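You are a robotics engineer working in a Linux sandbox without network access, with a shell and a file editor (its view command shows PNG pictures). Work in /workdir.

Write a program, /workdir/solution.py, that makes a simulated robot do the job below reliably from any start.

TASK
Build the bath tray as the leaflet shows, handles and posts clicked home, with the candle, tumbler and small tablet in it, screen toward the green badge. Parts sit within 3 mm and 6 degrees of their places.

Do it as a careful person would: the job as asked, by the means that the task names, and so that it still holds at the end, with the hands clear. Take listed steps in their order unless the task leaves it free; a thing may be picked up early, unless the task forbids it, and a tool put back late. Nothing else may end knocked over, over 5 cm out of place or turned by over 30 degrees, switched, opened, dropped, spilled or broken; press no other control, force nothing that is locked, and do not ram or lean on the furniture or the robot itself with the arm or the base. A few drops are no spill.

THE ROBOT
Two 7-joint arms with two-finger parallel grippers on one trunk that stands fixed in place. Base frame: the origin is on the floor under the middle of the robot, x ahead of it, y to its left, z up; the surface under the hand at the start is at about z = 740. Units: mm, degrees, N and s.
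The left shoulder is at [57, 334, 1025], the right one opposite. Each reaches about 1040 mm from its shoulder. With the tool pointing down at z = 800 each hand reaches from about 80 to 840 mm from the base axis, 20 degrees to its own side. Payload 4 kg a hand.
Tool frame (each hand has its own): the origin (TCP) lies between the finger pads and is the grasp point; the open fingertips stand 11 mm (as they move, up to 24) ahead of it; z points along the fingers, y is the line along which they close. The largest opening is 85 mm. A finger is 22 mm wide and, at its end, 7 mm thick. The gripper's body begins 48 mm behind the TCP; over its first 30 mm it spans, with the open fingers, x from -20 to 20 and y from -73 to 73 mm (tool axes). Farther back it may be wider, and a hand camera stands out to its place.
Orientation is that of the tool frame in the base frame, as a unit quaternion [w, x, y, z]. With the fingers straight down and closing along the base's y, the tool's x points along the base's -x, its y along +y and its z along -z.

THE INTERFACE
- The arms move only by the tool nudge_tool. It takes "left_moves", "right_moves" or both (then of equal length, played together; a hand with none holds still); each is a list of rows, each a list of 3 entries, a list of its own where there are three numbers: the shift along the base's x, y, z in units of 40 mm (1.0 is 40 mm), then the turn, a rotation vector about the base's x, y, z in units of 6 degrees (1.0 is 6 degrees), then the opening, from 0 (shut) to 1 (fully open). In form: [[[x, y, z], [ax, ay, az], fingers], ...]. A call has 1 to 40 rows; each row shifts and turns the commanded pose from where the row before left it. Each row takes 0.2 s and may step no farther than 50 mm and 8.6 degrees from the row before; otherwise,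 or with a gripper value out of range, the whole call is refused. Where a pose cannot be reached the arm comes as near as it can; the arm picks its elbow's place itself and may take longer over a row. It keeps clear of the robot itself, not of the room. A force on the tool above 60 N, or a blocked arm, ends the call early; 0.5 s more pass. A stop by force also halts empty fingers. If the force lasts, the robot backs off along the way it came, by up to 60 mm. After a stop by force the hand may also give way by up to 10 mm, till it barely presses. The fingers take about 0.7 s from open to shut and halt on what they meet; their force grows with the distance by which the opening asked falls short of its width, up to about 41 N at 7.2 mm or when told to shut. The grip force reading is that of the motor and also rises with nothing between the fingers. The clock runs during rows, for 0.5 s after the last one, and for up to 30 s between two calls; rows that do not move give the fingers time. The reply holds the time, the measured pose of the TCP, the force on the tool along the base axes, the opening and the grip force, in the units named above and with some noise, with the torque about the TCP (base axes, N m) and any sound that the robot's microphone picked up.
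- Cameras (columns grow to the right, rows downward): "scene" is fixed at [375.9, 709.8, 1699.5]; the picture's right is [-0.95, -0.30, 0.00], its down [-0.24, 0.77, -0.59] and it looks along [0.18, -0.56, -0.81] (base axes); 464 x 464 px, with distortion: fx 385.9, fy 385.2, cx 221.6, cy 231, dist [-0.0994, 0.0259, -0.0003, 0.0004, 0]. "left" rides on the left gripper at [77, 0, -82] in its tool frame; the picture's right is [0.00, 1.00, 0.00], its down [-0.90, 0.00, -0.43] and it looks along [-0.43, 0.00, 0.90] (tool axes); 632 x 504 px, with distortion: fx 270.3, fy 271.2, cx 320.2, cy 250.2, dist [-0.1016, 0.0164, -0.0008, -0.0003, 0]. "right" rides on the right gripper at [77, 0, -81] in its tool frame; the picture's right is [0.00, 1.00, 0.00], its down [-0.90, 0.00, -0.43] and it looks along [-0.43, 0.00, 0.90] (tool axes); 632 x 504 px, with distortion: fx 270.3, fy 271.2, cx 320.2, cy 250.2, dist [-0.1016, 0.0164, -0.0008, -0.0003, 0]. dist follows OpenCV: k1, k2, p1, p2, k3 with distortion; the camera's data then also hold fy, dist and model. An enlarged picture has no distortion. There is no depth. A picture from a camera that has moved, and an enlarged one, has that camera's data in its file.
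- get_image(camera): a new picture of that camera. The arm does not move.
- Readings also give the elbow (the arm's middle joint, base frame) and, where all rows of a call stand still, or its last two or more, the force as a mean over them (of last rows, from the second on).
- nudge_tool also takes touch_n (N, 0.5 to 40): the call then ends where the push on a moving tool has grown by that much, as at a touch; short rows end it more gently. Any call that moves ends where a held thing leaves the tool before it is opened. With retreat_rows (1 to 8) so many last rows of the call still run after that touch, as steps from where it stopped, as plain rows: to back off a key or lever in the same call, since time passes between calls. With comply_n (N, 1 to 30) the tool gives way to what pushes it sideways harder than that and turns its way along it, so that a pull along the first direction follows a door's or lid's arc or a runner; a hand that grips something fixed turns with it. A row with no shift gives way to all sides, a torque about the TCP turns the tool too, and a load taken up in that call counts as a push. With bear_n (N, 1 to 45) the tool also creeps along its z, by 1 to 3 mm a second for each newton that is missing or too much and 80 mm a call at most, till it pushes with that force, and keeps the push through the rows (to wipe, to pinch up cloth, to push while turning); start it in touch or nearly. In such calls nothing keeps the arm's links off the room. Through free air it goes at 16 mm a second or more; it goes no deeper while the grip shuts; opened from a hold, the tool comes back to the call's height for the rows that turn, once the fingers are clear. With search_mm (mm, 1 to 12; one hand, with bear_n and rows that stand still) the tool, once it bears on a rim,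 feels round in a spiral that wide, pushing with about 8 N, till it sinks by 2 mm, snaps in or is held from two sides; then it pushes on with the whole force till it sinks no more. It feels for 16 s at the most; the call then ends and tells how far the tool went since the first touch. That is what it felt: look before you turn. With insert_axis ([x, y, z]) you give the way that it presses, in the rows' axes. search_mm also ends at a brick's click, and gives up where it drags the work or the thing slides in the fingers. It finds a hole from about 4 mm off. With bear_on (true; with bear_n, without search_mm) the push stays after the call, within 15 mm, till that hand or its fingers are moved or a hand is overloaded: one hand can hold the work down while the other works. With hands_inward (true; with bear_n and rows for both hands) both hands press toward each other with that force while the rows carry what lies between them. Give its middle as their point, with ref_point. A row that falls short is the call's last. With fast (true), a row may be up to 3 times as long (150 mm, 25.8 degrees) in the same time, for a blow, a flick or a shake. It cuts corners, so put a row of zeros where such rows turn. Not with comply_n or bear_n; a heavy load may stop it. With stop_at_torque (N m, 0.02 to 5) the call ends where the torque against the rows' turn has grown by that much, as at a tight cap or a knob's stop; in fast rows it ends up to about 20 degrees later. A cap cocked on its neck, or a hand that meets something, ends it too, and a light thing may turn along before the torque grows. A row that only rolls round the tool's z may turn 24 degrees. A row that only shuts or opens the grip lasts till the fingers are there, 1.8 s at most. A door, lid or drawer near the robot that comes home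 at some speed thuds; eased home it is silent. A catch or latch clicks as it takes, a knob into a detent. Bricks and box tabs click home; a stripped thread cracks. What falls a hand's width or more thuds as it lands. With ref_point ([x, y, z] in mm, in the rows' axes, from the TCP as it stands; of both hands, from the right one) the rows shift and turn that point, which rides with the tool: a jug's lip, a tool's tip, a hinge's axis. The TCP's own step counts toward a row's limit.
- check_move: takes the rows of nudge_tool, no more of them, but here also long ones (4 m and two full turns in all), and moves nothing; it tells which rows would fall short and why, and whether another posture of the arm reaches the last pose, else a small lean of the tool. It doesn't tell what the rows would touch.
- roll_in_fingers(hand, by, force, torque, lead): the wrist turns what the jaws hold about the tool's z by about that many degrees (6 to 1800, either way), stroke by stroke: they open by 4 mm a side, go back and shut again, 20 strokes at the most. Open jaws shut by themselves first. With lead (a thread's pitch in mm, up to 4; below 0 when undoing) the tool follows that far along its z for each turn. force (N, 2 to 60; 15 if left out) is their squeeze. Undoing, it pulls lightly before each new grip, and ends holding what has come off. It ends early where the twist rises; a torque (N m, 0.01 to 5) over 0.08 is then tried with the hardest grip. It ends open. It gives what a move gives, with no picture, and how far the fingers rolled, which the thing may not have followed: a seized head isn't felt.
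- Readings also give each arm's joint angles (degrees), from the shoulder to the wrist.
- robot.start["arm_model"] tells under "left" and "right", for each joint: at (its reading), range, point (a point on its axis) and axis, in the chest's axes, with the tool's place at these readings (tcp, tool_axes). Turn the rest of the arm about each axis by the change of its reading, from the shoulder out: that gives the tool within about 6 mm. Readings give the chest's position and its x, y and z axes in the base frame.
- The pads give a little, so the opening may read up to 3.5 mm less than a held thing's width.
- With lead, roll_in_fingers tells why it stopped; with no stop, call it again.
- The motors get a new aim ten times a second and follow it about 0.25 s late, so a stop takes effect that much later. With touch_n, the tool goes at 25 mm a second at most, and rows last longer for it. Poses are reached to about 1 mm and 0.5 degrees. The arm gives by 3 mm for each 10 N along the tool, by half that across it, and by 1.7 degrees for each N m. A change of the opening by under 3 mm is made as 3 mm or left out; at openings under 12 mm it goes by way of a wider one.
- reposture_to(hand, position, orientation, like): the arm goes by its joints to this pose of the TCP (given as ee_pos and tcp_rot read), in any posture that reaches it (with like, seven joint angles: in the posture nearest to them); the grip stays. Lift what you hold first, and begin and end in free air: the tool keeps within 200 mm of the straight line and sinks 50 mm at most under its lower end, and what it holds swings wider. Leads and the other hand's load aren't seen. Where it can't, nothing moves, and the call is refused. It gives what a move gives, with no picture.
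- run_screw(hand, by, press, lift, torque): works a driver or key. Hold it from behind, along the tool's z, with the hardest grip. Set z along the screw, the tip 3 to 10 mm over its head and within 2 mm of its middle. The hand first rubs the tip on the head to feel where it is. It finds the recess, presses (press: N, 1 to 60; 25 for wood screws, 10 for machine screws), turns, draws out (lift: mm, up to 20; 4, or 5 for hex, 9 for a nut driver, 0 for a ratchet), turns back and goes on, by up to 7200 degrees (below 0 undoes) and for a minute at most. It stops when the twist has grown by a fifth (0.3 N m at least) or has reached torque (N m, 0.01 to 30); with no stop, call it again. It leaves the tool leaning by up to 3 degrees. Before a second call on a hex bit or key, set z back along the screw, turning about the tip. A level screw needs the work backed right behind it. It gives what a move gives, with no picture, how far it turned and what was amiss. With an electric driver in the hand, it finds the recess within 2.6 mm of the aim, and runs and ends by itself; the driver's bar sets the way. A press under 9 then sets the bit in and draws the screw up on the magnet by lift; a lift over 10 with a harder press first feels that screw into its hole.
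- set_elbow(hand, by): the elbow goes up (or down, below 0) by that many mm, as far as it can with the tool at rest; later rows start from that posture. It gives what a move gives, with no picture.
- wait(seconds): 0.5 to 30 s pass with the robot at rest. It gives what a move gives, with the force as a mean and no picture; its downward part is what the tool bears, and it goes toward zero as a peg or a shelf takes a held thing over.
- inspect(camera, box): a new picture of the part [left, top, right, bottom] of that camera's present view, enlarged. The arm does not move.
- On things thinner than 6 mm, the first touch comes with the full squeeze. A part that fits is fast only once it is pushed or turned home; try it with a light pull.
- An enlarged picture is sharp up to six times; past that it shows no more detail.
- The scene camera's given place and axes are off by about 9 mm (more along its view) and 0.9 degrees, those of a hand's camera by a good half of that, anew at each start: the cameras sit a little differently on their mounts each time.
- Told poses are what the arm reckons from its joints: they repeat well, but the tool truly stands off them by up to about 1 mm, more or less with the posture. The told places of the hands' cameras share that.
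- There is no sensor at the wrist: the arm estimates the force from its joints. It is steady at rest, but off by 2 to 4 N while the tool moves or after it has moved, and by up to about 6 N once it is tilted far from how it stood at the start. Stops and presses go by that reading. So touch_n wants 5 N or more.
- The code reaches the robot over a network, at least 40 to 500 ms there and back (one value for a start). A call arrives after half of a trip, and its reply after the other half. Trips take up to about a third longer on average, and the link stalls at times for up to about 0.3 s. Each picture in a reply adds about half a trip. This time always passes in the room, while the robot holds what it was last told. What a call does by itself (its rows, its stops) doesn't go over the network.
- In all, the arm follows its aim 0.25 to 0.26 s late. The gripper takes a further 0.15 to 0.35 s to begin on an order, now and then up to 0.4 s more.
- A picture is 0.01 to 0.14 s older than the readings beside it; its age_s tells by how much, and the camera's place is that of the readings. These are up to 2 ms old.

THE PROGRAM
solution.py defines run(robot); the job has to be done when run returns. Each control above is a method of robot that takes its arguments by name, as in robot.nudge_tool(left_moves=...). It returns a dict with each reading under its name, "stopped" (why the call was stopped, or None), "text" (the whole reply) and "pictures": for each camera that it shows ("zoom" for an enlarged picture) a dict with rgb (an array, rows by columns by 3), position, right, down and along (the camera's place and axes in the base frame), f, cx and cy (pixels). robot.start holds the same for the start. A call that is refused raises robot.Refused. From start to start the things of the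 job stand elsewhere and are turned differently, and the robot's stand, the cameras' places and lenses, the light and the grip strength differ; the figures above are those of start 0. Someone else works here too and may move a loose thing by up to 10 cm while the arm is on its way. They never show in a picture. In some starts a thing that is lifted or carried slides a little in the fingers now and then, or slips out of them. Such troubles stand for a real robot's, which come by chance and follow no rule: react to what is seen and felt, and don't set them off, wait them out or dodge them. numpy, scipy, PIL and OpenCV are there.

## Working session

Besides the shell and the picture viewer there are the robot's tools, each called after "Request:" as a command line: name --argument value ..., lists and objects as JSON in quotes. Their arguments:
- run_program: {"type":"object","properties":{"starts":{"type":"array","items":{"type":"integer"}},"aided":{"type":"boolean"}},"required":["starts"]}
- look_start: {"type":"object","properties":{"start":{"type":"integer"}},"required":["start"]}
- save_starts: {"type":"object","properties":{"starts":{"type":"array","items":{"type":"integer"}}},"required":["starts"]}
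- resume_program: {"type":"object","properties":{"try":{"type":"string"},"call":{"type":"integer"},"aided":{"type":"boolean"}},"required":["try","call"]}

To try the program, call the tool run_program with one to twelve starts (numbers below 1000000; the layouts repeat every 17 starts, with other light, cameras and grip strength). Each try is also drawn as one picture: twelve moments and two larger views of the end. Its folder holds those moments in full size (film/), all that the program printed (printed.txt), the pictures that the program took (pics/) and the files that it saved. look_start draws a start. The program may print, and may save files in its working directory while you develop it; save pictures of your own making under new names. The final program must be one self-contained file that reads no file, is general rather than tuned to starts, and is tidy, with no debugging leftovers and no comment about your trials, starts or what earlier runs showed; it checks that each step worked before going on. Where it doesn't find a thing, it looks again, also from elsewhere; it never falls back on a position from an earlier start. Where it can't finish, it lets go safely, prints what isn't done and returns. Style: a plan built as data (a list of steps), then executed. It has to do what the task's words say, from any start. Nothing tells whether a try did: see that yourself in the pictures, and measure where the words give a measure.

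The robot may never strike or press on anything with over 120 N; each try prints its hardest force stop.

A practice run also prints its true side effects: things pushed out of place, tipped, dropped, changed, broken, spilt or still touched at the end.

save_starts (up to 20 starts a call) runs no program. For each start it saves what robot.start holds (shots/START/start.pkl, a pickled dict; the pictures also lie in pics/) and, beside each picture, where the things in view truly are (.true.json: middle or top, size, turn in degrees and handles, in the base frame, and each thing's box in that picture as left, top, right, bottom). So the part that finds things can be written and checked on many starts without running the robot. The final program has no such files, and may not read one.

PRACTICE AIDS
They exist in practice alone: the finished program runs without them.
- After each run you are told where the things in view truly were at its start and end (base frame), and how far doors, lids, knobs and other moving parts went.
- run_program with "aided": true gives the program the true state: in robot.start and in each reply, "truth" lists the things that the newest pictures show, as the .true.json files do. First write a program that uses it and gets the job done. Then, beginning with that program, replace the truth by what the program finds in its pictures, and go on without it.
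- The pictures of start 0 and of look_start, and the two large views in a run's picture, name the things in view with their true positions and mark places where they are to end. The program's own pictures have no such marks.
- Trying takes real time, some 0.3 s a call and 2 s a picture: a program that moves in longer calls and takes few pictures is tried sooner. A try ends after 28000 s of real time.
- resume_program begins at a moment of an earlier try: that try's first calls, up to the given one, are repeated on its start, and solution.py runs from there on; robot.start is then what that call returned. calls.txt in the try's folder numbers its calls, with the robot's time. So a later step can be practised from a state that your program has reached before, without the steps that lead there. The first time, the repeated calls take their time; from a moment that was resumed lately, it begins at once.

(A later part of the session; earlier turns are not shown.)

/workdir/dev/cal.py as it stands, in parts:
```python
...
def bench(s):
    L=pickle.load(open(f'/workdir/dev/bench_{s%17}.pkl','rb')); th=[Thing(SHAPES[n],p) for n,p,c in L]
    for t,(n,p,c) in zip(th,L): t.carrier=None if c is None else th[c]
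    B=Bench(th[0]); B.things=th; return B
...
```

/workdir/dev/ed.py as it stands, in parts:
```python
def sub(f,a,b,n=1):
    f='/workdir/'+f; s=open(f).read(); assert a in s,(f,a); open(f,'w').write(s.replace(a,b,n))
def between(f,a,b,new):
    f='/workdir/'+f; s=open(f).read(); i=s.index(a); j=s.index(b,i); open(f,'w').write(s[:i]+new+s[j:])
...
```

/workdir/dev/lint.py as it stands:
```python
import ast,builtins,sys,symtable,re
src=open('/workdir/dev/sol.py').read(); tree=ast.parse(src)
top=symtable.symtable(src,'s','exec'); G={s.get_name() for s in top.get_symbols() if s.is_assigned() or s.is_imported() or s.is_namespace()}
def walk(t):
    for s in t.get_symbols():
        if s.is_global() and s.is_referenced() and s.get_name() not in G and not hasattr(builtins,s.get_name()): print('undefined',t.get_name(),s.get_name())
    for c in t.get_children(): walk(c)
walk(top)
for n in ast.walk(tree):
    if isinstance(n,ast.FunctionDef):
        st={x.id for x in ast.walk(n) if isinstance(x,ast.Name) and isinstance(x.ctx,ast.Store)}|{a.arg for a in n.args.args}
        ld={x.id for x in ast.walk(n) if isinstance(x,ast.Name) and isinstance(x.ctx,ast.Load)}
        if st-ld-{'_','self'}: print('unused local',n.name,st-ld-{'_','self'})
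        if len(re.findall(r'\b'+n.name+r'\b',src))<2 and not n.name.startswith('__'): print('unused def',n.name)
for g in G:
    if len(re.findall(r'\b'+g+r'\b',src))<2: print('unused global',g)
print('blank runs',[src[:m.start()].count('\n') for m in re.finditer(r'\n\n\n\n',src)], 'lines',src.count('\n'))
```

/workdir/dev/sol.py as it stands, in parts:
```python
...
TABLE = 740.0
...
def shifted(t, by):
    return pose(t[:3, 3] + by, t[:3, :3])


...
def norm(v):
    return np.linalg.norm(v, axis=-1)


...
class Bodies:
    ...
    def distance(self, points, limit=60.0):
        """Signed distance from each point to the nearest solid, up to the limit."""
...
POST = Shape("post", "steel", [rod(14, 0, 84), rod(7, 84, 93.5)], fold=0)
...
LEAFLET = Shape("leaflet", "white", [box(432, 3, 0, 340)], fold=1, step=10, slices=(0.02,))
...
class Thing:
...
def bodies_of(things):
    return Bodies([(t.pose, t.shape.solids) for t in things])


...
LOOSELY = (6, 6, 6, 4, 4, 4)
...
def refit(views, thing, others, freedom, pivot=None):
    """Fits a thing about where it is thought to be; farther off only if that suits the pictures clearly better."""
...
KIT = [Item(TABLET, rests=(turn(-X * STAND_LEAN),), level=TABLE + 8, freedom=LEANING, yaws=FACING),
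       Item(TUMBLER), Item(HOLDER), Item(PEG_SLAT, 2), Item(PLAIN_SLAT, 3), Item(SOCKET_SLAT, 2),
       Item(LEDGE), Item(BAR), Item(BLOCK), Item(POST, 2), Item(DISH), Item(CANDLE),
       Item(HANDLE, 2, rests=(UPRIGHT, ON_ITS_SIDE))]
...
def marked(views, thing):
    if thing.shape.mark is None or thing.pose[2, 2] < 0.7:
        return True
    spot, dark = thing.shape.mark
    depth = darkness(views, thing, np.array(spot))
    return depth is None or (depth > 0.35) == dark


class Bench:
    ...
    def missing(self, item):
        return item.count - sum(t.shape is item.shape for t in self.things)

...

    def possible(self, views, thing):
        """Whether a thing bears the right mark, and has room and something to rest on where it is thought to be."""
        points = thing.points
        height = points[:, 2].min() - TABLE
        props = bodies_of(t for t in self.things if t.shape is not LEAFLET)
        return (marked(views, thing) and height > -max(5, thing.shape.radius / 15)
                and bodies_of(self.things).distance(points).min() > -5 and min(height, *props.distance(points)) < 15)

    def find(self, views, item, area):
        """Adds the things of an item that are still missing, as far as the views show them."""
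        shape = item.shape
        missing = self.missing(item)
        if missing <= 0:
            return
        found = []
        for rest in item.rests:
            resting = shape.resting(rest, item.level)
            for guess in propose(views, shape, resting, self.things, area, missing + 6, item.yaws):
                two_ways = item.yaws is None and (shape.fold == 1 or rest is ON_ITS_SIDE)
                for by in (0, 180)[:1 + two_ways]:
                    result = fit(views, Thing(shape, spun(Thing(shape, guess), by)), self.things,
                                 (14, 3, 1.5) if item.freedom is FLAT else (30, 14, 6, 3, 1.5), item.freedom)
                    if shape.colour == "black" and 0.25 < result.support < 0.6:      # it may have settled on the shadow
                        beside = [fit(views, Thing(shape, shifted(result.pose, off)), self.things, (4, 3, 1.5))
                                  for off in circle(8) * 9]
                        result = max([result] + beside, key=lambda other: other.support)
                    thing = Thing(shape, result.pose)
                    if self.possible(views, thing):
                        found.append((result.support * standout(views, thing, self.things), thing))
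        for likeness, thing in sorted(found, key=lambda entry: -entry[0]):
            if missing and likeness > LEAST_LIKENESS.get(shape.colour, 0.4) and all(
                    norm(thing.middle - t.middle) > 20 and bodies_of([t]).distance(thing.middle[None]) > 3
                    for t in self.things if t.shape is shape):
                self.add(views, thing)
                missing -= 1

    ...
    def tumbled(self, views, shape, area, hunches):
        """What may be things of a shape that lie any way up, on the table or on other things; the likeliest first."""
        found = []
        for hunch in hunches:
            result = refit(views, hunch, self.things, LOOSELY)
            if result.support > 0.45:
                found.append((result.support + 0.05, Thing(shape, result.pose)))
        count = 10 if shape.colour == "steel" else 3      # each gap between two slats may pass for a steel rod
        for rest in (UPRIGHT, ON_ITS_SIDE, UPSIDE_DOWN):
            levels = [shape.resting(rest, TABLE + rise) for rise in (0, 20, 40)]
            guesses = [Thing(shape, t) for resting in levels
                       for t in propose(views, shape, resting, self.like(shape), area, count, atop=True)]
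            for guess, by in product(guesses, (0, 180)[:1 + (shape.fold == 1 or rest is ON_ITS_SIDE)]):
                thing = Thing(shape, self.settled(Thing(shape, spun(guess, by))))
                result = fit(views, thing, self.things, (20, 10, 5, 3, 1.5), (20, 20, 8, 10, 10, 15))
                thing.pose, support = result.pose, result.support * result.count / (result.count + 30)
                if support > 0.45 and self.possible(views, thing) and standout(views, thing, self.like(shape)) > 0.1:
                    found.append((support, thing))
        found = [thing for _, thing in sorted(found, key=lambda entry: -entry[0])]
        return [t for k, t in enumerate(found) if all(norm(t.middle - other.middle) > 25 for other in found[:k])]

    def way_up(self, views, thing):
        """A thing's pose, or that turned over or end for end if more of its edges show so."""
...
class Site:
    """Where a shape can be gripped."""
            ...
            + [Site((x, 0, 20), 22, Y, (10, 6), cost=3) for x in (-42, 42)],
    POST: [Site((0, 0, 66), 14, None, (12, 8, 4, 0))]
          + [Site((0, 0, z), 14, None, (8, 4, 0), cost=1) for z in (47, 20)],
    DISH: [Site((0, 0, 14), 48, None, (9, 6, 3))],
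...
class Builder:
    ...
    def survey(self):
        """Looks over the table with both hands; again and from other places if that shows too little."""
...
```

```bash
cd /workdir && sed -n 1495,2121p solution.py
```

```text
# ---------------------------------------------------------------- the plan


@dataclass(eq=False)
class Step:
    """A part and its place on the tray: x runs away from the badge and y along the frame, to the left of it."""
    shape: Shape
    place: np.ndarray
    sink: float              # how far it goes down over its pegs or into its seat
    clicks: bool = False
    lean: float = 0.0        # how far it leans back at the end
    play: float = 2.5        # how far it may be seen to sit off its place

    @property
    def final(self):
        return self.place @ pose(rotation=turn(-X * self.lean))

    def met_by(self, actual, tray):
        """Whether a part's pose is that of its place."""
        wanted = tray @ self.final
        off = apply(actual, self.shape.middle) - apply(wanted, self.shape.middle)
        if self.shape.fold:
            askew = min(norm(turn_between(actual, t)) for t in alike(self.shape, wanted))
        else:
            askew = angle(actual[:3, 2], wanted[:3, 2])
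        return norm(off[:2]) < self.play and abs(off[2] - self.clicks) < 3 and askew < 5 + self.clicks

    def __str__(self):
        y = self.place[1, 3]
        return f"{self.shape.name} ({'middle' if y == 0 else 'left' if y > 0 else 'right'})"


CUP_FLOOR = DECK + 13
PLAN = (
    [Step(SOCKET_SLAT, planar(0, k * PITCH, RAIL_TOP), 11) for k in (1, -1)]
    + [Step(PLAIN_SLAT, planar(0, k * PITCH, RAIL_TOP), 11) for k in (-2, 0, 2)]
    + [Step(PEG_SLAT, planar(0, k * PITCH, RAIL_TOP), 11) for k in (3, -3)]
    + [Step(HANDLE, planar(0, y, RAIL_TOP), 11, clicks=True) for y in (-262, 262)]
    + [Step(POST, planar(25, k * PITCH, DECK + 1), 15, clicks=True) for k in (1, -1)]
    + [Step(LEDGE, planar(-25, 0, DECK, 90), 9),
       Step(BAR, planar(25, 0, DECK + 85, 90), 10),
       Step(HOLDER, planar(0, -3 * PITCH, DECK), 9),
       Step(DISH, planar(0, 3 * PITCH, DECK), 9),
       Step(CANDLE, planar(0, 3 * PITCH, CUP_FLOOR), 13),
       Step(TUMBLER, planar(0, -3 * PITCH, CUP_FLOOR), 14),
       Step(TABLET, planar(-26, 0, DECK + 13, -90), 7, lean=24, play=1.8)])


# ---------------------------------------------------------------- doing it

HIGH = 1040.0
SURVEY = ((540, 500, 90), (600, 500, 0), (540, 500, -90), (540, 150, -90), (600, 150, 0), (540, 150, 90))
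IN_FINGERS = (2.5, 1, 7, 1.5, 4, 1.5)     # how far a held thing may slide and turn: y from pad to pad, z downward
ATTEMPTS = 8
HARDEST_PRESS = 47.0


class Builder:
    """Carries out the steps of the plan with whichever arm suits, while the other watches from the side."""

    def __init__(self, robot):
        self.arms = [Arm(robot, side) for side in ("left", "right")]
        self.troubles = (Trouble, robot.Refused)
        self.bench = None
        self.lost = []         # things that are no longer where they were last seen
        self.clicked = []      # steps whose part was heard to click home

    def other(self, arm):
        return self.arms[arm is self.arms[0]]

    def part_at(self, step):
        """The thing that sits at a step's place, if any."""
        for thing in self.bench.things if self.bench else []:
            if thing.shape is step.shape and step.met_by(thing.pose, self.bench.frame.pose):
                thing.carrier = self.bench.frame
                return thing
        return None

    def undone(self):
        return [step for step in PLAN if not self.part_at(step) or (step.clicks and step not in self.clicked)]

    # moving

    def park(self, arm):
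        for tilt in (30, 24, 18):
            aside = pose((480, arm.chain.midline + arm.sign * 470, HIGH), turn(X * (180 - arm.sign * tilt)))
            joints = arm.chain.posture(aside)
            if joints is not None and joints[5] < 100:
                break
        if norm((arm.aim - aside)[:3, 3]) > 30 or norm(turn_between(arm.aim, aside)) > 10:
            self.travel(arm, aside, alone=False)
            arm.raise_elbow()

    def travel(self, arm, goal, opening=None, alone=True):
        """Takes a hand through free air to a pose."""
        if alone:
            self.park(self.other(arm))
        things = self.bench.without(*(a.load for a in self.arms)) if self.bench else []
        path = way_to(arm, goal, things)
        if path is None:
            up, over = (arm.chain.aloft(t, HIGH + 40, arm.chain.posture(arm.chain.aloft(t, HIGH + 40)) is None)
                        for t in (arm.aim, goal))
            self.slide(arm, up)
            arm.reposture(over)
            path = way_to(arm, goal, things)
        if path is None:
            raise Trouble("the arm finds no way there")
        if self.go(arm, path, opening, rest=1):
            raise Trouble("the arm was stopped on its way")
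        for _ in range(2):
            if norm((arm.tool - goal)[:3, 3]) < 2.5 and norm(turn_between(arm.tool, goal)) < 1.2:
                return
            self.go(arm, [], rest=2)
        arm.aim = arm.tool

    def go(self, arm, path, opening=None, **options):
        """Plays a path and makes sure that the load is still in the fingers. Returns why the arm stopped early."""
        stop = arm.play(path, opening, **options)
        if arm.load:
            thing = arm.load
            thing.pose = arm.tool @ arm.hold
            if arm.width < arm.opening + 1.0:
                arm.load = None
                self.lose(thing)
                raise Trouble("it slipped out of the fingers")
        return stop

    def slide(self, arm, goal, step=40.0, **options):
        """Takes a hand straight to a pose. Returns why the arm stopped early."""
        return self.go(arm, glide(arm.aim, goal, step=step), **options)

    def ease_down(self, arm, goal):
        """Lowers the load to a pose in short steps, each of which makes up for what the last one missed."""
        lead, twist = np.zeros((2, 3))
        wanted = arm.aim @ arm.hold
        for height in (4, 2, 1, 0.5, 0):
            miss, askew = (wanted - arm.tool @ arm.hold)[:3, 3] * (1, 1, 0), turn_between(arm.tool @ arm.hold, wanted)
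            if height < 2 and norm(miss) < 0.5 and norm(askew) < 0.5:
                return
            lead += (1 if height == 4 else 0.8) * miss.clip(-3, 3)
            twist += 0.5 * askew.clip(-1, 1) * (norm(askew) > 0.35)
            wanted = shifted(goal, Z * height)
            self.slide(arm, nudged(wanted, pose(wanted[:3, 3]), np.r_[lead, twist]) @ inverse(arm.hold), 10)

    # finding things

    def survey(self):
        """Looks over the table with both hands; again and from other places if that shows too little."""
        starts = {arm: tool_down(540, arm.sign * 500, HIGH, arm.sign * 90) for arm in self.arms}
        for arm in self.arms:
            arm.reposture(starts[arm])
        for shift in (0, -60, 60):
            pictures = []
            for arm in self.arms:
                for x, y, camera in SURVEY:
                    tool = tool_down(x + shift, arm.sign * y, HIGH, arm.sign * camera)
                    self.travel(arm, arm.chain.within_reach(tool), 85, alone=self.bench is not None)
                    pictures.append(arm.snapshot())
                self.travel(arm, starts[arm], alone=False)
            if self.take_in(pictures) and self.face_badge():
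                return
        raise DeadEnd("the frame with its badge is not to be seen")

    def take_in(self, pictures):
        """Measures where the cameras sit on the hands and finds the parts. Returns whether the frame is among them."""
        for arm in self.arms:
            arm.camera.mount = arm.camera.told
        views = [View(*picture) for picture in pictures]
        frames = [Thing(FRAME, t) for t in propose(views, FRAME, FRAME.resting(UPRIGHT), [], BEFORE_THE_ROBOT, 1)]
        if not frames:
            return False
        slats = propose(views, PLAIN_SLAT, PLAIN_SLAT.resting(UPRIGHT), frames, BEFORE_THE_ROBOT, 5)
        for arm in self.arms:
            own = [view for view in views if view.camera is arm.camera]
            calibrate(arm.camera, own, frames + [Thing(PLAIN_SLAT, t) for t in slats])
        views = [View(*picture) for picture in pictures]
        bench = Bench(frames[0])
        if not bench.measure_tray(views):
            return False
        bench.find(views, LEAFLET_ITEM, ((bench.frame.middle[0] + 200, 1150), bench.area[1]))
        self.bench = bench
        for arm in self.arms:
            arm.chain.midline = bench.frame.middle[1]
        self.take_stock(views, bench.area)
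        return True

    def face_badge(self):
        """Turns the frame's model so that its x points away from the green badge. Returns whether that is found."""
        frame = self.bench.frame
        for by in (0, 180) if frame.pose[0, 0] > 0 else (180, 180):
            frame.pose = spun(frame, by)
            side = apply(frame.pose, list(product([-86], range(-12, 13, 3), range(10, 19, 2))))
            arm = self.look_from(apply(frame.pose, (-190, 0, 290)), side.mean(0))
            view = arm.look(side)
            if view.sample(view.colour("green"), view.project(side)[0]).mean() > 0.25:
                return True
        return False

    def look_from(self, eye, target, arms=None):
        """Takes a hand's camera about to a point, with a target in its view. Returns the arm."""
        choices = []
        for arm, camera, rise in product(arms or self.arms, range(0, 360, 15), (0, 40, 80)):
            tool = tool_down(0, 0, 0, camera)
            wanted = shifted(tool, eye - (tool @ arm.camera.mount)[:3, 3])
            tool = arm.chain.within_reach(shifted(wanted, Z * rise), spare=15)
            seen = apply(inverse(tool), target) - arm.camera.mount[:3, 3]
            aside = abs(heading((seen[2], -seen[0])) - 12) / 12 + abs(heading((seen[2], seen[1]))) / 40
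            choices.append((norm((tool - wanted)[:3, 3]) / 25 + aside, arm, tool))
        arm, tool = easiest(choices, 85, self.bench.things, 25)
        self.travel(arm, tool, 85)
        return arm

    def look_around(self, centre, points=None):
        """Views of a spot from up to three sides; enlarged about the points, if some are given."""
        arm = min(self.arms, key=lambda a: norm(a.chain.shoulder - centre) + norm(a.aim[:3, 3] - centre) / 4)
        centre, views = np.r_[centre[:2], TABLE], []
        for side in circle(3):
            with suppress(*self.troubles):
                views.append(self.look_from(centre + side * 100 + Z * 290, centre, [arm]).look(points))
        return views

    def side_view(self, arm, thing):
        """What the waiting arm sees of a thing over the tray, as a list of one view or none."""
        around = np.r_[thing.middle[:2], TABLE + DECK] + circle(8) * 70
        view = self.other(arm).look(np.vstack([thing.points, around])).without(arm.hand)
        return [view] if self.bench.anchor(view) else []

    def front_view(self, thing):
        """The same from before the face of a thing that leans on the tray."""
        sight = turn(Z * heading(thing.pose[:3, 0])) @ turn(-X * 135)
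        eye = pose(thing.middle - 250 * sight[:, 2], sight)
        choices = [(0, arm, eye @ pose(rotation=turn(Z * roll) @ turn(Y * 12)) @ pose(-arm.camera.mount[:3, 3]))
                   for arm in self.arms for roll in range(0, 360, 15)]
        arm, tool = easiest(choices, 85, self.bench.things, 25)
        self.travel(arm, tool, 85)
        view = arm.look()
        return [view] if self.bench.anchor(view) else []

    def lose(self, *things):
        for thing in things:
            self.lost.append(thing)
            self.bench.forget(thing)

    def take_stock(self, views, area):
        """Checks the known things against the views, and looks in them for missing ones that rest as usual."""
        self.bench.measure_tray(views)
        self.lose(*self.bench.gone(views))
        for item in KIT:
            if item.shape is not POST:
                self.bench.find(views, item, area)

    def examine(self, thing):
        """Takes a closer look at what may be a missing part: whether it is one, and which way up it lies."""
        views = self.look_around(thing.middle, thing.points)
        result = leaning_fit(views, thing, self.bench.things)
        if result.beats(0.58):
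            thing.pose = self.bench.way_up(views, replace(thing, pose=result.pose))
            self.bench.things.append(thing)

    def search(self, shape, *last_seen):
        """Looks for the missing things of a shape: about where they were last seen, then all over the table."""
        bench, item = self.bench, next(item for item in KIT if item.shape is shape)
        spots = [np.array([x, bench.frame.middle[1] + y, TABLE]) for y in (450, 150, -150, -450) for x in (400, 700)]
        for thing in last_seen:
            spots = sorted(spots + [thing.middle], key=lambda spot: norm(spot - thing.middle))
        for spot in spots:
            if bench.missing(item) <= 0:
                return
            views, known = self.look_around(spot), bench.things[:]
            area = np.clip(spot[:2, None] + (-240, 240), bench.area[:, :1], bench.area[:, 1:])
            self.take_stock(views, area)
            usual = [t for t in bench.without(*known) if t.shape is shape and not t.carrier]
            if shape in SITES and bench.missing(item) + len(usual):
                bench.things = bench.without(*usual)
                for thing in bench.tumbled(views, shape, area, [*usual, *last_seen])[:3]:
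                    if bench.missing(item):
                        self.examine(thing)

    def review(self):
        """Looks the whole tray over: where it stands, and whether all that was fitted is still on it."""
        views = [view for y in (170, -170) for view in self.look_around(apply(self.bench.frame.pose, Y * y))]
        if not self.bench.find_tray(views):
            raise Trouble("the tray is not to be seen")
        self.lose(*self.bench.gone(views))

    def confirm(self, arm, thing):
        """Looks whether a thing and those around it still are where they were seen, and brings its pose up to date."""
        views, bench = [arm.look()], self.bench
        for seen in [thing.carrier, thing] if thing.carrier else [thing]:
            if seen.carrier:
                views.append(arm.look(seen.points))
            freedom = (3, 3, 0.5, 0.5, 0.5, 3) if seen.carrier else (10, 10, 1, 0.5, 0.5, 6)
            result = refit(views, seen, bench.things, freedom)
            shift = (apply(result.pose, seen.shape.middle) - seen.middle) * (1, 1, 0)
            unseated = seen.carrier and norm(shift) > 5
            if unseated or not result.beats(0.48) or not marked(views, Thing(seen.shape, result.pose)):
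                self.lose(seen)
                break
            bench.move(seen, shifted(spun(seen, turn_between(seen.pose, result.pose)[2]), shift))
        self.lose(*(t for t in bench.gone(views[:1]) if not t.fitted))
        if self.lost:
            raise Trouble("things are no longer where they were")

    def measure_load(self, arm, views):
< truncated lines 307-310 >
...TABLET else IN_FINGERS     # both cameras see it end on
        result = refit(views, thing, self.bench.things, freedom, pivot)
        if result.support > 0.3 and result.count > 25:
            thing.pose, arm.hold = result.pose, inverse(arm.tool) @ result.pose
        return result.support > 0.3 or result.count <= 25

    # handling

    def parts_for(self, step):
        """The loose parts that would do for a step: first those that lie on the tray, then that from its side."""
        def on_tray(part):
            return (np.abs(apply(tray, part.points)[:, :2]) < FRAME.corners.max(0)[:2]).all(1).any()

        def side(part):      # one that has to be turned up changes hands
            return apply(tray, part.middle)[1] * (1 if part.pose[2, 2] > 0.7 else -1)

        for _ in range(2):
            if not self.bench.loose(step.shape):
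                self.search(step.shape)
        tray = inverse(self.bench.frame.pose)
        parts = sorted(self.bench.loose(step.shape), key=side)
        if not parts:
            raise DeadEnd(f"{step}: it is nowhere to be seen")
        rank = sum(s.shape is step.shape and s.place[1, 3] < step.place[1, 3] for s in self.undone())
        parts.insert(0, parts.pop(min(rank, len(parts) - 1)))
        return sorted(parts, key=on_tray, reverse=True)

    def choose(self, step, parts, shunned):
        """The next moves for a step, if there are any, and whether they end at the step's place."""
        bench = self.bench
        goal, top = bench.frame.pose @ step.place, 2 * step.shape.middle
        leeway = apply(bench.frame.pose @ step.final, top) - apply(goal, top)
        for part in parts:
            move = best_move(self.arms, part, goal, bench.without(part), leeway=leeway, shunned=shunned)
            legs = [move] if move else best_handover(self.arms, bench, part, goal, shunned)
            if legs:
                return legs, True
            legs = best_relay(self.arms, bench, part, goal, shunned)
            if legs:
                return legs, False
        return [], False

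    def push(self, thing):
        """Slides a thing that cannot be gripped where it lies."""
        arm, start, end = best_push(self.arms, self.bench, thing)
        self.travel(arm, arm.chain.within_reach(shifted(start, Z * 50)), 0)
        self.confirm(arm, thing)
        if not self.slide(arm, start, 5, touch_n=10):
            self.slide(arm, end, 5, touch_n=12)
        self.slide(arm, arm.chain.within_reach(shifted(arm.aim, Z * 50 + 0.1 * (start - end)[:3, 3])), 12)
        self.bench.move(thing, shifted(thing.pose, (end - start)[:3, 3]))
        self.lose(thing)

    def grip(self, move):
        """Comes in straight and shuts the fingers on a thing. Returns what went wrong, or None."""
        arm, thing, site = move.arm, move.thing, move.site
        entry, grasp = move.grasp()
        self.slide(arm, arm.chain.within_reach(entry @ pose(-Z * 36)))
        if self.slide(arm, entry, 5, touch_n=10):
            self.slide(arm, arm.aim @ pose(-Z * 40))
            return "the fingers met something on their way to it"
        if norm((grasp - entry)[:3, 3]) > 5:
            self.slide(arm, grasp, 5, opening=site.width + 10)
        self.go(arm, [grasp], site.width - site.squeeze, rest=4)
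        if not max(site.width - 4.5, arm.opening + 1.0) < arm.width < site.width + 2.5:
            self.let_go(arm, site.width + 2 * move.gap)
            return "the fingers did not close on it"
        arm.load, arm.hold, thing.carrier = thing, inverse(arm.tool) @ thing.pose @ move.tip, None
        arm.hold = shifted(arm.hold, -Y * apply(arm.hold, site.point)[1])
        return None

    def pick(self, move):
        arm, thing = move.arm, move.thing
        self.travel(arm, arm.chain.within_reach(move.grasp()[0] @ pose(-Z * 50)), move.site.width + 2 * move.gap)
        self.confirm(arm, thing)
        arm.origin = replace(thing, pose=thing.pose @ move.tip)
        fault = self.grip(move)
        if fault:
            self.lose(thing.carrier or thing)
            raise Trouble(fault)
        self.slide(arm, arm.chain.within_reach(shifted(arm.aim, Z * 24)), 8)

    def hand_over(self, first, second):
        """Holds the load out and lets the other hand take it."""
        giver, taker = first.arm, second.arm
        self.travel(giver, first.goal @ inverse(giver.hold))
        self.measure_load(giver, [giver.look()])
        try:
            self.travel(taker, second.grasp()[0] @ pose(-Z * STANDOFF), second.site.width + 2 * second.gap, alone=False)
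            self.slide(taker, second.grasp()[0] @ pose(-Z * 55), rest=1)
            self.go(giver, [])
            seen = self.measure_load(giver, [giver.look().without(taker.hand), taker.look().without(giver.hand)])
            fault = self.grip(second) if seen else "it cannot be made out in the fingers"
            if fault:
                raise Trouble(fault)
            taker.origin = None
            self.let_go(giver, first.site.width + 2 * second.gap)
        finally:
            free = giver if taker.load else taker
            self.slide(free, free.chain.within_reach(free.aim @ pose(-Z * 60)))
            self.park(free)

    def let_go(self, arm, opening=None):
        """Opens the fingers as far as there is room and draws the hand back."""
        if opening is None:
            obstacles = bodies_of(self.bench.without(arm.load))
            gap = widest_gap(shifted(arm.tool, Z * 1.5), arm.width + 1, obstacles, GAPS[1:])
            opening = arm.width + 2 + 2 * (gap or GAPS[-1])
        arm.load = None
        self.go(arm, [], opening, rest=2)
        self.go(arm, glide(arm.aim, arm.aim @ pose(-Z * 20), step=10)
                + [arm.chain.within_reach(arm.aim @ pose(-Z * 50))], rest=1)

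    def lean_back(self, arm, lean):
        """Lets the load sink back between the loosened fingers till it leans that far, on its rest."""
        thing, arm.load = arm.load, None
        top, axes = 2 * thing.shape.middle, thing.pose[:3, :3]
        self.go(arm, [], 22, rest=2)
        self.go(arm, [shifted(arm.aim, axes @ (turn(-X * by) @ top - top) * 0.92)
                      for by in np.linspace(0, lean + 90 - angle(axes[:, 1], Z), 14)])
        self.let_go(arm, 50)

    def set_down(self, arm, goal):
        """Lowers the load to a pose, or till it touches, and lets it go."""
        thing = arm.load
        self.travel(arm, shifted(goal, Z * 30) @ inverse(arm.hold))
        self.measure_load(arm, [arm.look()])
        end = goal @ inverse(arm.hold)
        self.slide(arm, shifted(end, Z * 18), 10)
        if self.slide(arm, shifted(end, -Z * 1.5), 2, touch_n=8):
            self.go(arm, [shifted(arm.aim, Z * 0.5)])
        if thing.shape is TABLET:
            self.lean_back(arm, STAND_LEAN)
            thing.pose = planar(*goal[:3, 3], heading(goal[:3, 0])) @ pose(rotation=turn(-X * STAND_LEAN))
        else:
            self.let_go(arm)
            thing.pose = goal

    def put_back(self, arm):
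        """Frees a hand: sets its load where it took it from, or else on a free spot."""
        thing, origin = arm.load, arm.origin
        if origin and np.isfinite(strain(arm.chain, origin.pose @ inverse(arm.hold))):
            self.set_down(arm, origin.pose)
            thing.carrier = origin.carrier
            return
        rest, spots = thing.shape.resting(nearest_rest(thing)), free_spots(self.bench, thing, thing.middle)
        choices = [(rank / 4, arm, planar(*spot[:2], 0, yaw) @ rest @ inverse(arm.hold))
                   for rank, spot in enumerate(spots) for yaw in range(0, 360, 30)]
        self.set_down(arm, easiest(choices, arm.width + 10, self.bench.without(thing))[1] @ arm.hold)

    def insert(self, move, step):
        """Lines the load up with its place, by sight, and lowers it till it is seated."""
        arm, thing, bench = move.arm, move.thing, self.bench
        place = inverse(bench.frame.pose) @ move.goal

        def above(height):
            return shifted(bench.frame.pose @ place, Z * height) @ inverse(arm.hold)

        def measure():
            views = [arm.look()]
            if not bench.measure_tray(views):
                self.lost.append(bench.frame)
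                raise Trouble("the tray is no longer where it was")
            if not self.measure_load(arm, views + self.side_view(arm, thing)):
                raise Trouble("it cannot be made out in the fingers")

        def lower():
            self.slide(arm, shifted(arm.aim, Z * (above(-3) - arm.aim)[2, 3]), 1.5, touch_n=10)

        def seated():
            return (thing.pose - bench.frame.pose @ place)[2, 3] < 3.5

        self.travel(arm, above(step.sink + 22))
        measure()
        for retry in range(3):
            self.slide(arm, above(step.sink + 9), 10, rest=1)
            measure()
            self.ease_down(arm, above(step.sink + 1.5) @ arm.hold)
            lower()
            if retry and not seated():      # feel round for the seat under a light push
                self.go(arm, [shifted(arm.aim, side * (1.5 + retry / 2) - Z * 2.5) for side in [0, *circle(12), X, 0]])
                lower()
            measure()
            if seated():
                break
        else:
            self.slide(arm, above(step.sink + 22), 10)
            raise Trouble("it does not go into its seat")
        self.go(arm, [shifted(arm.aim, Z * ((arm.tool - arm.aim)[2, 3] + 0.3))])
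        if step.lean:
            self.go(arm, [shifted(arm.aim, -2.5 * thing.pose[:3, 1])])      # to the front of the groove
            self.lean_back(arm, step.lean)
        else:
            self.let_go(arm)

    def check(self, arm, thing, step):
        """Looks whether a part that was let go sits in its place; from more sides if the first look leaves doubt."""
        bench = self.bench
        thing.pose, thing.carrier = bench.frame.pose @ step.final, bench.frame
        shifts = (0, -BEZEL, BEZEL) if thing.shape is TABLET else (0,)      # a screen's edge may pass for the outline
        for thorough in (False, True):
            views = self.look_around(thing.middle) if thorough else [arm.look()]
            bench.measure_tray(views)
            more = self.front_view(thing) if step.lean else [] if thorough else self.side_view(arm, thing)
            result = max((refit(views[:1] + more if more else views, Thing(thing.shape, thing.pose @ pose(X * by)),
                                bench.without(thing), LOOSELY) for by in shifts), key=lambda other: other.support)
            seen = result.beats(0.56) and marked(views, Thing(thing.shape, result.pose))
            if seen and step.met_by(result.pose, bench.frame.pose):
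                return
        thing.pose, thing.carrier = result.pose, None
        if not seen:
            self.lose(thing)
        raise Trouble("it does not sit in its place")

    def press(self, step):
        """Presses a seated part with the shut fingers, a little harder each time, till it clicks home."""
        part = self.part_at(step)
        top = apply(part.pose, 2 * part.shape.middle) + Z * fingertip(0)
        arm, tool = easiest([(0, arm, tool_down(*top, camera)) for arm in self.arms for camera in range(0, 360, 15)],
                            0, self.bench.without(part))
        self.travel(arm, shifted(tool, Z * 30))
        self.go(arm, [], 0, rest=2)
        snaps, idle = arm.snaps, arm.force[2]
        if not self.slide(arm, shifted(tool, Z * 3), 4, touch_n=10):
            while arm.snaps == snaps and arm.force[2] - idle < HARDEST_PRESS and arm.tool[2, 3] > top[2] - 6:
                self.slide(arm, shifted(arm.aim, -Z * (3 if arm.force[2] - idle < 35 else 1.5)), 1.5, rest=1)
        clicked = arm.snaps > snaps
        if clicked and arm.force[2] - idle < 40:
            self.slide(arm, shifted(arm.aim, -Z * 3), 1.5, rest=1)
        self.slide(arm, shifted(tool, Z * 30), 10)
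        if not clicked:
            self.check(arm, part, step)
            raise Trouble("it does not click home")
        self.clicked.append(step)

    # following the plan

    def bring(self, step, shunned):
        """Takes a part to its place, or one move nearer to it."""
        parts = self.parts_for(step)
        legs, final = self.choose(step, parts, shunned)
        if not legs:
            self.push(parts[0])
            return
        arm, thing = legs[-1].arm, legs[-1].thing
        snaps = arm.snaps
        try:
            self.pick(legs[0])
            if len(legs) > 1:
                self.hand_over(*legs)
            if final:
                self.insert(legs[-1], step)
                self.check(arm, thing, step)
                self.clicked += [step] * (arm.snaps > snaps)
            else:
                self.set_down(arm, legs[-1].goal)
                thing.pose = planar(*thing.middle[:2], 0) @ thing.shape.resting(thing.pose[:3, :3])
        except self.troubles:
            shunned += legs + [leg for leg in legs if leg.arm.load]
            raise

    def recover(self):
        """Frees the hands and finds again what was lost."""
        for arm in self.arms:
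            if arm.load:
                self.put_back(arm)
        while self.lost:
            thing = self.lost.pop()
            if thing.shape is FRAME:
                self.review()
            else:
                self.search(thing.shape, thing)

    def attempt(self, step, shunned):
        """Does the next thing that a step needs."""
        self.recover()
        if step not in self.undone()[:1]:
            return
        if not self.part_at(step):
            self.bring(step, shunned)
        if self.part_at(step) and step in self.undone():
            self.press(step)
        if not self.undone():
            self.review()
            self.recover()

    def build(self):
        """Works at the first step that is not done, again and again, till none is left."""
        attempts, shunned, why = dict.fromkeys(PLAN, 0), {step: [] for step in PLAN}, ""
        while self.undone():
            step = self.undone()[0]
            attempts[step] += 1
            if attempts[step] > ATTEMPTS:
                raise DeadEnd(f"{step}: {why}")
            try:
                self.attempt(step, shunned[step])
            except self.troubles as trouble:
                why = trouble

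    def stand_clear(self):
        for action, arm in product((self.put_back, self.park), self.arms):
            try:
                if arm.load or action == self.park:
                    action(arm)
            except self.troubles as trouble:
                print(f"The {arm.side} hand is not clear: {trouble}.")


def run(robot):
    builder = Builder(robot)
    try:
        builder.survey()
        builder.build()
    except Exception as trouble:      # whatever it is, the hands have to let go safely
        print(f"Stopped: {trouble}.")
    builder.stand_clear()
    undone = builder.undone()
    print("Not done: " + ", ".join(map(str, undone)) + "." if undone else "The bath tray is built.")
```

```bash
cd /workdir && cat dev/t51.py && cat dev/ed.py && cat dev/replay.py | head -60 && cat dev/t_post.py && cat dev/build.sh
```

```text
from fits import *
for run,n in (('026_start301',239),('026_start303',218),('026_start303',292),('026_start308',206),('026_start310',213),('026_start310',370)):
    es=entries(run); e=[e for e in es if e['who']=='stock' and e['n']>=n][0]; vs=getviews(e); B=getbench(e)
    org=getthings([x for x in es if x['who']=='confirm' and x['n']<n and x['thing'][0]=='post'][-1])[0]
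    rep=[x for x in records(e['dir'])][n]; last=np.array(rep[2][('left' if 'left_moves' in rep[1] else 'right')+'_ee_pos'])
    way=(last-org.middle)*(1,1,0); out=[]
    for s in np.linspace(0,1,6):
        f=refit(vs,Thing(POST,shifted(org.pose,way*s)),B.things,LOOSELY)
        out.append((f"{apply(f.pose,POST.middle).round().astype(int).tolist()}t{angle(f.pose[:3,2],Z):.0f}{'' if B.possible(vs,Thing(POST,f.pose)) else 'X'}" if f.support>0.45 else '').replace(' ','')+f"s{f.support:.2f}")
    print(run[-3:],e['n'],r(org.middle,0),round(norm(way)),*out,flush=True)
def sub(f,a,b,n=1):
    f='/workdir/'+f; s=open(f).read(); assert a in s,(f,a); open(f,'w').write(s.replace(a,b,n))
def between(f,a,b,new):
    f='/workdir/'+f; s=open(f).read(); i=s.index(a); j=s.index(b,i); open(f,'w').write(s[:i]+new+s[j:])
A,B,C,D,E,F,G,H=['src/'+n+'.py' for n in 'a_geom b_shapes c_vision d_arm e_bench f_grips g_plan h_build'.split()]
from fits import *
class Done(Exception): pass
class Replay:
    class Refused(Exception): pass
    def __init__(s,run):
        d=glob.glob(f'/workdir/runs/{run}')[0]; s.f=open(d+'/rec.pkl','rb'); s.d=d
        s.files=sorted((f for f in glob.glob(d+'/pics/*.png') if not os.path.basename(f).startswith('000')),key=lambda f:int(os.path.basename(f).split('_')[0]))
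        s.start=pickle.load(s.f)[2]
        for k,p in s.start['pictures'].items(): p['rgb']=cv2.imread(f'{d}/pics/000_{k}.png')[:,:,::-1]
    def __getattr__(s,name):
        def call(**kw):
            try: n,k,rep=pickle.load(s.f)
            except EOFError: raise Done()
            if n!=name: raise Done(f'{n} != {name}')
            for p in rep['pictures'].values(): p['rgb']=cv2.imread(s.files.pop(0))[:,:,::-1]
            return rep
        return call
def survey(run):
    U=Builder(Replay(run)); U.face_badge=lambda:True; U.survey(); return U
def survey_views(run):
    got=[]
    def fnd(B,vs,*a): got.extend([B,vs]); raise Done
    old=Bench.find; Bench.find=fnd
    try: survey(run)
    except Done: pass
    Bench.find=old; return got
def state(run,n):
    """Builder as at call n (bench from the last fit before it)."""
    R=Replay(run); U=Builder(R)
    for k,(name,kw,rep) in enumerate(records(R.d)):
        if k>n: break
        if 'left_ee_pos' in rep:
            for a in U.arms: a.note(rep); a.aim=a.tool; a.opening=a.width
    es=entries(run); e=[e for e in es if e['n']<=n][-1]; me,th=getthings(e)
    if me is not None: me.pose=e['result']
    if me is not None and me not in th: th.append(me)
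    B=U.bench=Bench(th[0]); B.things=th
    first=getthings([x for x in es if x['who']!='stock'][0])[1]
    B.outline=cv2.convexHull(np.vstack([B.outline[:,0]]+[t.middle[:2] for t in first+th if t.shape not in(LEAFLET,STAND)]).astype(np.float32))
    for a in U.arms: a.chain.midline=first[0].middle[1]
    return U,me


# ---- dev drops
_DROPS={'post':2}
PLAN[:]=[s for s in PLAN[:11] if s.shape is not HANDLE]
_play=Arm.play; _dropped=[]
def _dplay(s,path,opening=None,rest=0,**o):
    path=list(path)
    if s.load and _DROPS.get(s.load.shape.name) and len(path)>7 and not o and _S['step'] not in _dropped:
        _DROPS[s.load.shape.name]-=1; _dropped.append(_S['step']); op=s.opening; k=2+int(s.tool[0,3]*10)%3; log('DEVDROP',s.load.shape.name)
        _play(s,path[:k]); _play(s,path[k:k+3],op+14); return _play(s,[],op)
    if s.load and s.load.shape is TABLET and len(path)==3 and _S['step'] not in _dropped:
        _dropped.append(_S['step']); op=s.opening; log('DEVDROP tablet'); _play(s,path[:2]); _play(s,path[2:]*3,op+14); return _play(s,[],op)
    return _play(s,path,opening,rest,**o)
Arm.play=_dplay
_att=Builder.attempt
def _datt(s,step,sh): _S['step']=step; return _att(s,step,sh)
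Builder.attempt=_datt
_build=Builder.build
def _dbuild(s):
    while 1:
        try: return _build(s)
        except DeadEnd as e: print('GAVE UP',e); log('GAVE UP',e); PLAN.remove(s.undone()[0])
Builder.build=_dbuild
#!/bin/bash
cd /workdir
cat src/*.py > dev/sol.py
cp dev/sol.py solution.py
for t in "$@"; do cat dev/$t >> solution.py; done
```

```bash
cd /workdir && sed -n 1205,1345p solution.py
```

```text
@lru_cache(maxsize=None)
def hand_points(width):
    """Points all over the hand and the wrist, and the room that each wants around it."""
    points = []
    for solid in hand_solids(width) + WRIST:
        spacing = 5 if solid.pose[2, 3] > -20 else 12
        if solid.round:
            points += [np.linspace(*solid.corners().reshape(2, -1, 3), int(solid.half[2] / 8)).reshape(-1, 3)]
        else:
            points += [solid.edges(spacing)[:, 0], solid.corners()]
    points = np.vstack(points)
    return points, 1.5 + 6.5 * ramp(-points[:, 2], 10, 90)


def hand_fits(tool, width, obstacles, spare=0.0):
    points, room = hand_points(round(width))
    points = apply(tool, points)
    return (points[:, 2] - TABLE > room).all() and (obstacles.distance(points, 12 + spare) > room + spare).all()


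def widest_gap(tool, width, obstacles, gaps=GAPS):
    """How far the fingers can stand off a thing of that width as the hand comes or goes; None if it does not fit."""
    if hand_fits(tool, width, obstacles):
        for gap in gaps:
            opening, spare = min(width + 2 * gap, 85), min(gap - 2.5, 2)
            if all(hand_fits(tool @ pose(-Z * back), opening, obstacles, spare * (back > 0))
                   for back in (0, 6, 20, 45)):
                return gap
    return None


def strain(chain, tools):
    """How awkward tool poses are for an arm; infinite for those that it cannot take."""
    fingers = tools[..., :3, 2]
    wrist = tools[..., :3, 3] - WRIST_BACK * fingers - chain.shoulder
    reach, outward = norm(wrist), unit(wrist * (1, 1, 0))
    dip = np.arccos(np.clip((reach ** 2 + FOREARM ** 2 - UPPER_ARM ** 2) / (2 * reach * FOREARM), -1, 1))
    dip = (dip - np.arcsin(wrist[..., 2] / reach))[..., None]
    forearm, under_forearm = outward * np.cos(dip) - Z * np.sin(dip), -outward * np.sin(dip) - Z * np.cos(dip)
    camera = (tools[..., :3, 0] + fingers * (tools[..., 2, 0] / (1.001 - fingers[..., 2]))[..., None]) * (1, 1, 0)
    tilt, bend, twist = angle(fingers, -Z), angle(fingers, forearm), angle(camera, outward)
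    cost = (tilt / 30 + (tilt / 45) ** 2 + 1.5 * ramp(reach, 680, 725) + 2 * ramp(reach, 330, 260)
            + 2 * ramp(bend, 45, 20) + ramp(bend, 100, 110) + twist / 500 + 2 * ramp(twist, 138, 175))
    possible = ((tilt < 72) & (reach > 262) & (reach < 722) & (bend > 20) & (bend < 110)
                & (angle(fingers, under_forearm) < 100)
                & chain.in_lane(wrist + chain.shoulder) & chain.in_lane(tools[..., :3, 3]))
    return np.where(possible, cost, np.inf)


def easiest(choices, width, things, spare=0.0):
    """Of choices (cost, arm, tool pose), the arm and pose that are easiest to take and leave the hand room."""
    obstacles = bodies_of(things)
    costs = [cost + strain(arm.chain, tool) + norm((tool - arm.aim)[:3, 3]) / 500
             + norm(turn_between(arm.aim, tool)) / 300 for cost, arm, tool in choices]
    for k in np.argsort(costs)[:np.isfinite(costs).sum()]:
        if hand_fits(choices[k][2], width, obstacles, spare):
            return choices[k][1:]
    raise Trouble("no hand can get there")


@dataclass
class Move:
    """A way to take a thing to a pose."""
    arm: Arm
    thing: Thing
    site: Site
    tip: np.ndarray      # how the grip tips the thing, in its own frame
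    grip: np.ndarray     # the tool in the frame of the gripped thing
    gap: float
    goal: np.ndarray
    cost: float

    def grasp(self):
        """The tool's pose as it comes to the thing, and once it has tipped it."""
        end = self.thing.pose @ self.tip @ self.grip
        lead = self.thing.pose[:3, :3] @ (self.site.point - apply(self.tip, self.site.point))
        return shifted(end, lead * (1, 1, 0)), end


def alike(shape, place):
    """The poses in which a shape looks as it does at a place."""
    return np.array([place @ planar(0, 0, 0, a) for a in np.arange(0, 360, 360 / (shape.fold or 24))])


def moves(arms, thing, goal, others, fall=0.0, leeway=np.zeros(3), shunned=()):
    """The ways to grip a thing and set it at the goal, or at most fall above it, the easiest first.

    The arm has to be able to go on from the goal by leeway. Grips that recur among the shunned moves cost more.
    """
    obstacles, own = bodies_of(others), thing.shape.bodies
    goals = [goal] if goal is thing.pose else alike(thing.shape, goal)
    choices = []
    for arm, site in product(arms, SITES[thing.shape]):
        ends = np.array(goals)[:, None] @ site.grips
        at_goal = np.maximum(strain(arm.chain, ends), strain(arm.chain, pose(leeway) @ ends))
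        failures = sum((norm((site.grips - m.grip)[:, :3, 3]) < 10) * (site.grips[:, :3, 0] @ m.grip[:3, 0] > 0.9)
                       for m in shunned)
        for by in site.tips:
            hinge = pose(-Y * np.sign(by) * site.width / 2)
            tip = hinge @ pose(rotation=turn(X * by)) @ inverse(hinge)
            cost = at_goal + strain(arm.chain, thing.pose @ tip @ site.grips) + site.cost
            cost += abs(by) * site.width / 100 + 2 * np.maximum(failures - 1, 0)
            if not by or (thing.pose[2, 2] > 0.8 and goal is not thing.pose):
                choices += [(cost[i, j], arm, site, tip, site.grips[j], goals[i])
                            for i, j in np.argwhere(np.isfinite(cost))]
    known = {}

    def checked(test, tool, *more):
        key = (test, tool.round(2).tobytes(), *more[:1])
        if key not in known:
            known[key] = test(tool, *more)
        return known[key]

    def spares_it(grip, width):
        return own.distance(apply(grip, hand_points(round(width + 4))[0]), 5).min() > 1.2

    def lacks(tool, width):
        points, room = hand_points(round(width))
        return max(0.0, (TABLE + room + 0.1 - apply(tool, points)[:, 2]).max())

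    for cost, arm, site, tip, deepest, end in sorted(choices, key=lambda choice: choice[0]):
        for bite in site.bites:
            grip = deepest @ pose(Z * (bite - site.bites[0]))
            lift = checked(lacks, end @ grip, site.width)
            move = Move(arm, thing, site, tip, grip, 0, shifted(end, Z * lift), cost + lift / 4)
            entry, grasp = move.grasp()
            if lift > fall or checked(lacks, grasp, site.width) or not checked(spares_it, grip, site.width):
                continue
            move.gap = checked(widest_gap, entry, site.width, obstacles)
            if move.gap and checked(widest_gap, move.goal @ grip, site.width, obstacles):
                stations = entry @ pose(-Z * 50), entry, shifted(move.goal, Z * 35) @ grip, move.goal @ grip
                if all(checked(arm.chain.posture, arm.chain.within_reach(t)) is not None for t in stations):
                    yield move
                break


def best_move(*args, **more):
    return next(moves(*args, **more), None)
```

```bash
cd /workdir/dev && cat > e13.py <<'EOF'
from ed import *
sub(E,'''            if result.support > 0.45:
                found.append((result.support + 0.05, Thing(shape, result.pose)))
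''','''            if result.support > 0.45 and self.possible(views, Thing(shape, self.way_up(views, Thing(shape, result.pose)))):
                found.append((result.support + 0.05, Thing(shape, result.pose)))
''')
sub(E,'''            result = refit(views, hunch, self.things, LOOSELY)
            if result.support > 0.45 and self.possible(views, Thing(shape, self.way_up(views, Thing(shape, result.pose)))):
                found.append((result.support + 0.05, Thing(shape, result.pose)))
''','''            result = refit(views, hunch, self.things, LOOSELY)
            thing = Thing(shape, result.pose)
            if result.support > 0.45 and self.has_room(thing):
                found.append((result.support + 0.05, thing))
''')
between(E,'    def possible(self','    def find(self','''    def has_room(self, thing):
        """Whether a thing has room, and something to rest on, where it is thought to be."""
        points = thing.points
        height = points[:, 2].min() - TABLE
        props = bodies_of(t for t in self.things if t.shape is not LEAFLET)
        return (height > -max(5, thing.shape.radius / 15) and bodies_of(self.things).distance(points).min() > -5
                and min(height, *props.distance(points)) < 15)

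    def possible(self, views, thing):
        return marked(views, thing) and self.has_room(thing)

''')
sub(H,'''        for thing in last_seen:
            spots = sorted(spots + [thing.middle], key=lambda spot: norm(spot - thing.middle))
''','''        hunches = list(last_seen)
        for thing in last_seen:
            spots = sorted(spots + [thing.middle], key=lambda spot: norm(spot - thing.middle))
            hunches += self.trail(thing)
''')
sub(H,"[*usual, *last_seen])[:3]","usual + hunches)[:3]")
sub(H,'''    def search(self, shape, *last_seen):''','''    def trail(self, thing):
        """A thing as it stood before it was lifted, at places along the way that it was carried."""
        return [Thing(thing.shape, shifted(arm.origin.pose, (thing.middle - arm.origin.middle) * (share, share, 0)))
                for arm in self.arms if arm.origin and arm.origin.shape is thing.shape
                for share in np.linspace(0, 1, 6)]

    def search(self, shape, *last_seen):''')
sub(F,'''    POST: [Site((0, 0, 66), 14, None, (12, 8, 4, 0))]
          + [Site((0, 0, z), 14, None, (8, 4, 0), cost=1) for z in (47, 20)],''','''    POST: [Site((0, 0, 66), 14, None, (12, 8, 6, 4, 3, 2))]
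          + [Site((0, 0, z), 14, None, (8, 6, 4, 3, 2), cost=1) for z in (47, 20)],''')
EOF
python e13.py && cd .. && dev/build.sh && python dev/lint.py; awk 'length>120' dev/sol.py; grep -n "BLOCK = \|SOCKET_SLAT = \|^POST = " -A3 solution.py | head -30
```

```text
unused local glide {'y', 'x'}
unused def run
unused global run
blank runs [] lines 2133
270:SOCKET_SLAT = Shape("socket slat", "walnut", [SLAT, rod(26, 14, 30, x=25, colour="peg"),
271-                                              rod(7, 14, 22.5, x=-25, colour="peg")],
272-                    through_holes(75, 14) + [(25, 0, 30, 16.5, 1)], fold=1, mark=((25, 0, 30), True))
273-LEDGE = Shape("grooved ledge", "wood", [box(180, 26, 0, 12)] + [box(180, 6, 12, 20, y=y) for y in (-10, 10)],
--
278:POST = Shape("post", "steel", [rod(14, 0, 84), rod(7, 84, 93.5)], fold=0)
279-DISH = Shape("votive dish", "brass", [rod(48, 0, 25)], [(0, 0, 25, 41, 1)], fold=0)
280-HOLDER = Shape("tumbler holder", "teal", [rod(59, 0, 27)], [(0, 0, 27, 53, 1)], fold=0)
281-CANDLE = Shape("candle", "white", [rod(38, 0, 45.3)], fold=0, step=3, trim=[rod(1.4, 45.3, 53, colour="wick")])
--
288:BLOCK = Shape("post block", "wood", [box(110, 42, 0, 22, bevel=1)], [(x, 0, 22, 17, 1) for x in (-30, 30)])
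289-
290-
291-def fingertip(width):
```

```bash
cd /workdir/dev && cat > e14.py <<'EOF'
from ed import *
sub(E,"self.has_room(thing):\n                found","self.supports(thing):\n                found")
between(E,'    def has_room(self','    def find(self','''    def supports(self, thing):
        """Whether a thing has something to rest on where it is thought to be."""
        points = thing.points
        height = points[:, 2].min() - TABLE
        props = bodies_of(t for t in self.things if t.shape is not LEAFLET)
        return height > -max(5, thing.shape.radius / 15) and min(height, *props.distance(points)) < 15

    def possible(self, views, thing):
        """Whether a thing bears the right mark, and has room and support where it is thought to be."""
        room = bodies_of(self.things).distance(thing.points).min()
        return room > -5 and self.supports(thing) and marked(views, thing)

''')
EOF
python e14.py && cd .. && dev/build.sh && python dev/lint.py; awk 'length>120' dev/sol.py; cd dev && cat > t52.py <<'EOF'
import sys
from replay import *
from collections import Counter
for run in sys.argv[1:]:
    try:
        U=survey(run)
        print(run,[ (i.shape.name,U.bench.missing(i)) for i in KIT if U.bench.missing(i)], any(t.shape is LEAFLET for t in U.bench.things),flush=True)
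    except Exception as e: print(run,'ERR',repr(e),flush=True)
EOF
(timeout 560 python t52.py 023_start30{0,1,2} 024_start30{6,7,8} 025_start31{2,3,4} > o1.txt 2>&1 &) ; timeout 560 python t52.py 023_start30{3,4,5} 024_start3{09,10,11} 025_start31{5,6,7} > o2.txt 2>&1; sleep 5; cat o1.txt o2.txt
```

```text
unused local glide {'x', 'y'}
unused def run
unused global run
blank runs [] lines 2134
023_start300 [] True
023_start301 [] True
023_start302 [] True
024_start306 [] True
024_start307 [] True
024_start308 [] True
025_start312 [] False
025_start313 [] True
023_start303 [] True
023_start304 [] True
023_start305 [] True
024_start309 [] True
024_start310 [] True
024_start311 [] True
025_start315 [] True
025_start316 [] True
025_start317 [] True
```

```bash
cd /workdir && tail -2 dev/o1.txt; pgrep -f t52.py; dev/build.sh t_log.py t_post.py; python -c "import ast;ast.parse(open('solution.py').read())"
```

```text
025_start313 [] True
025_start314 [] True
```

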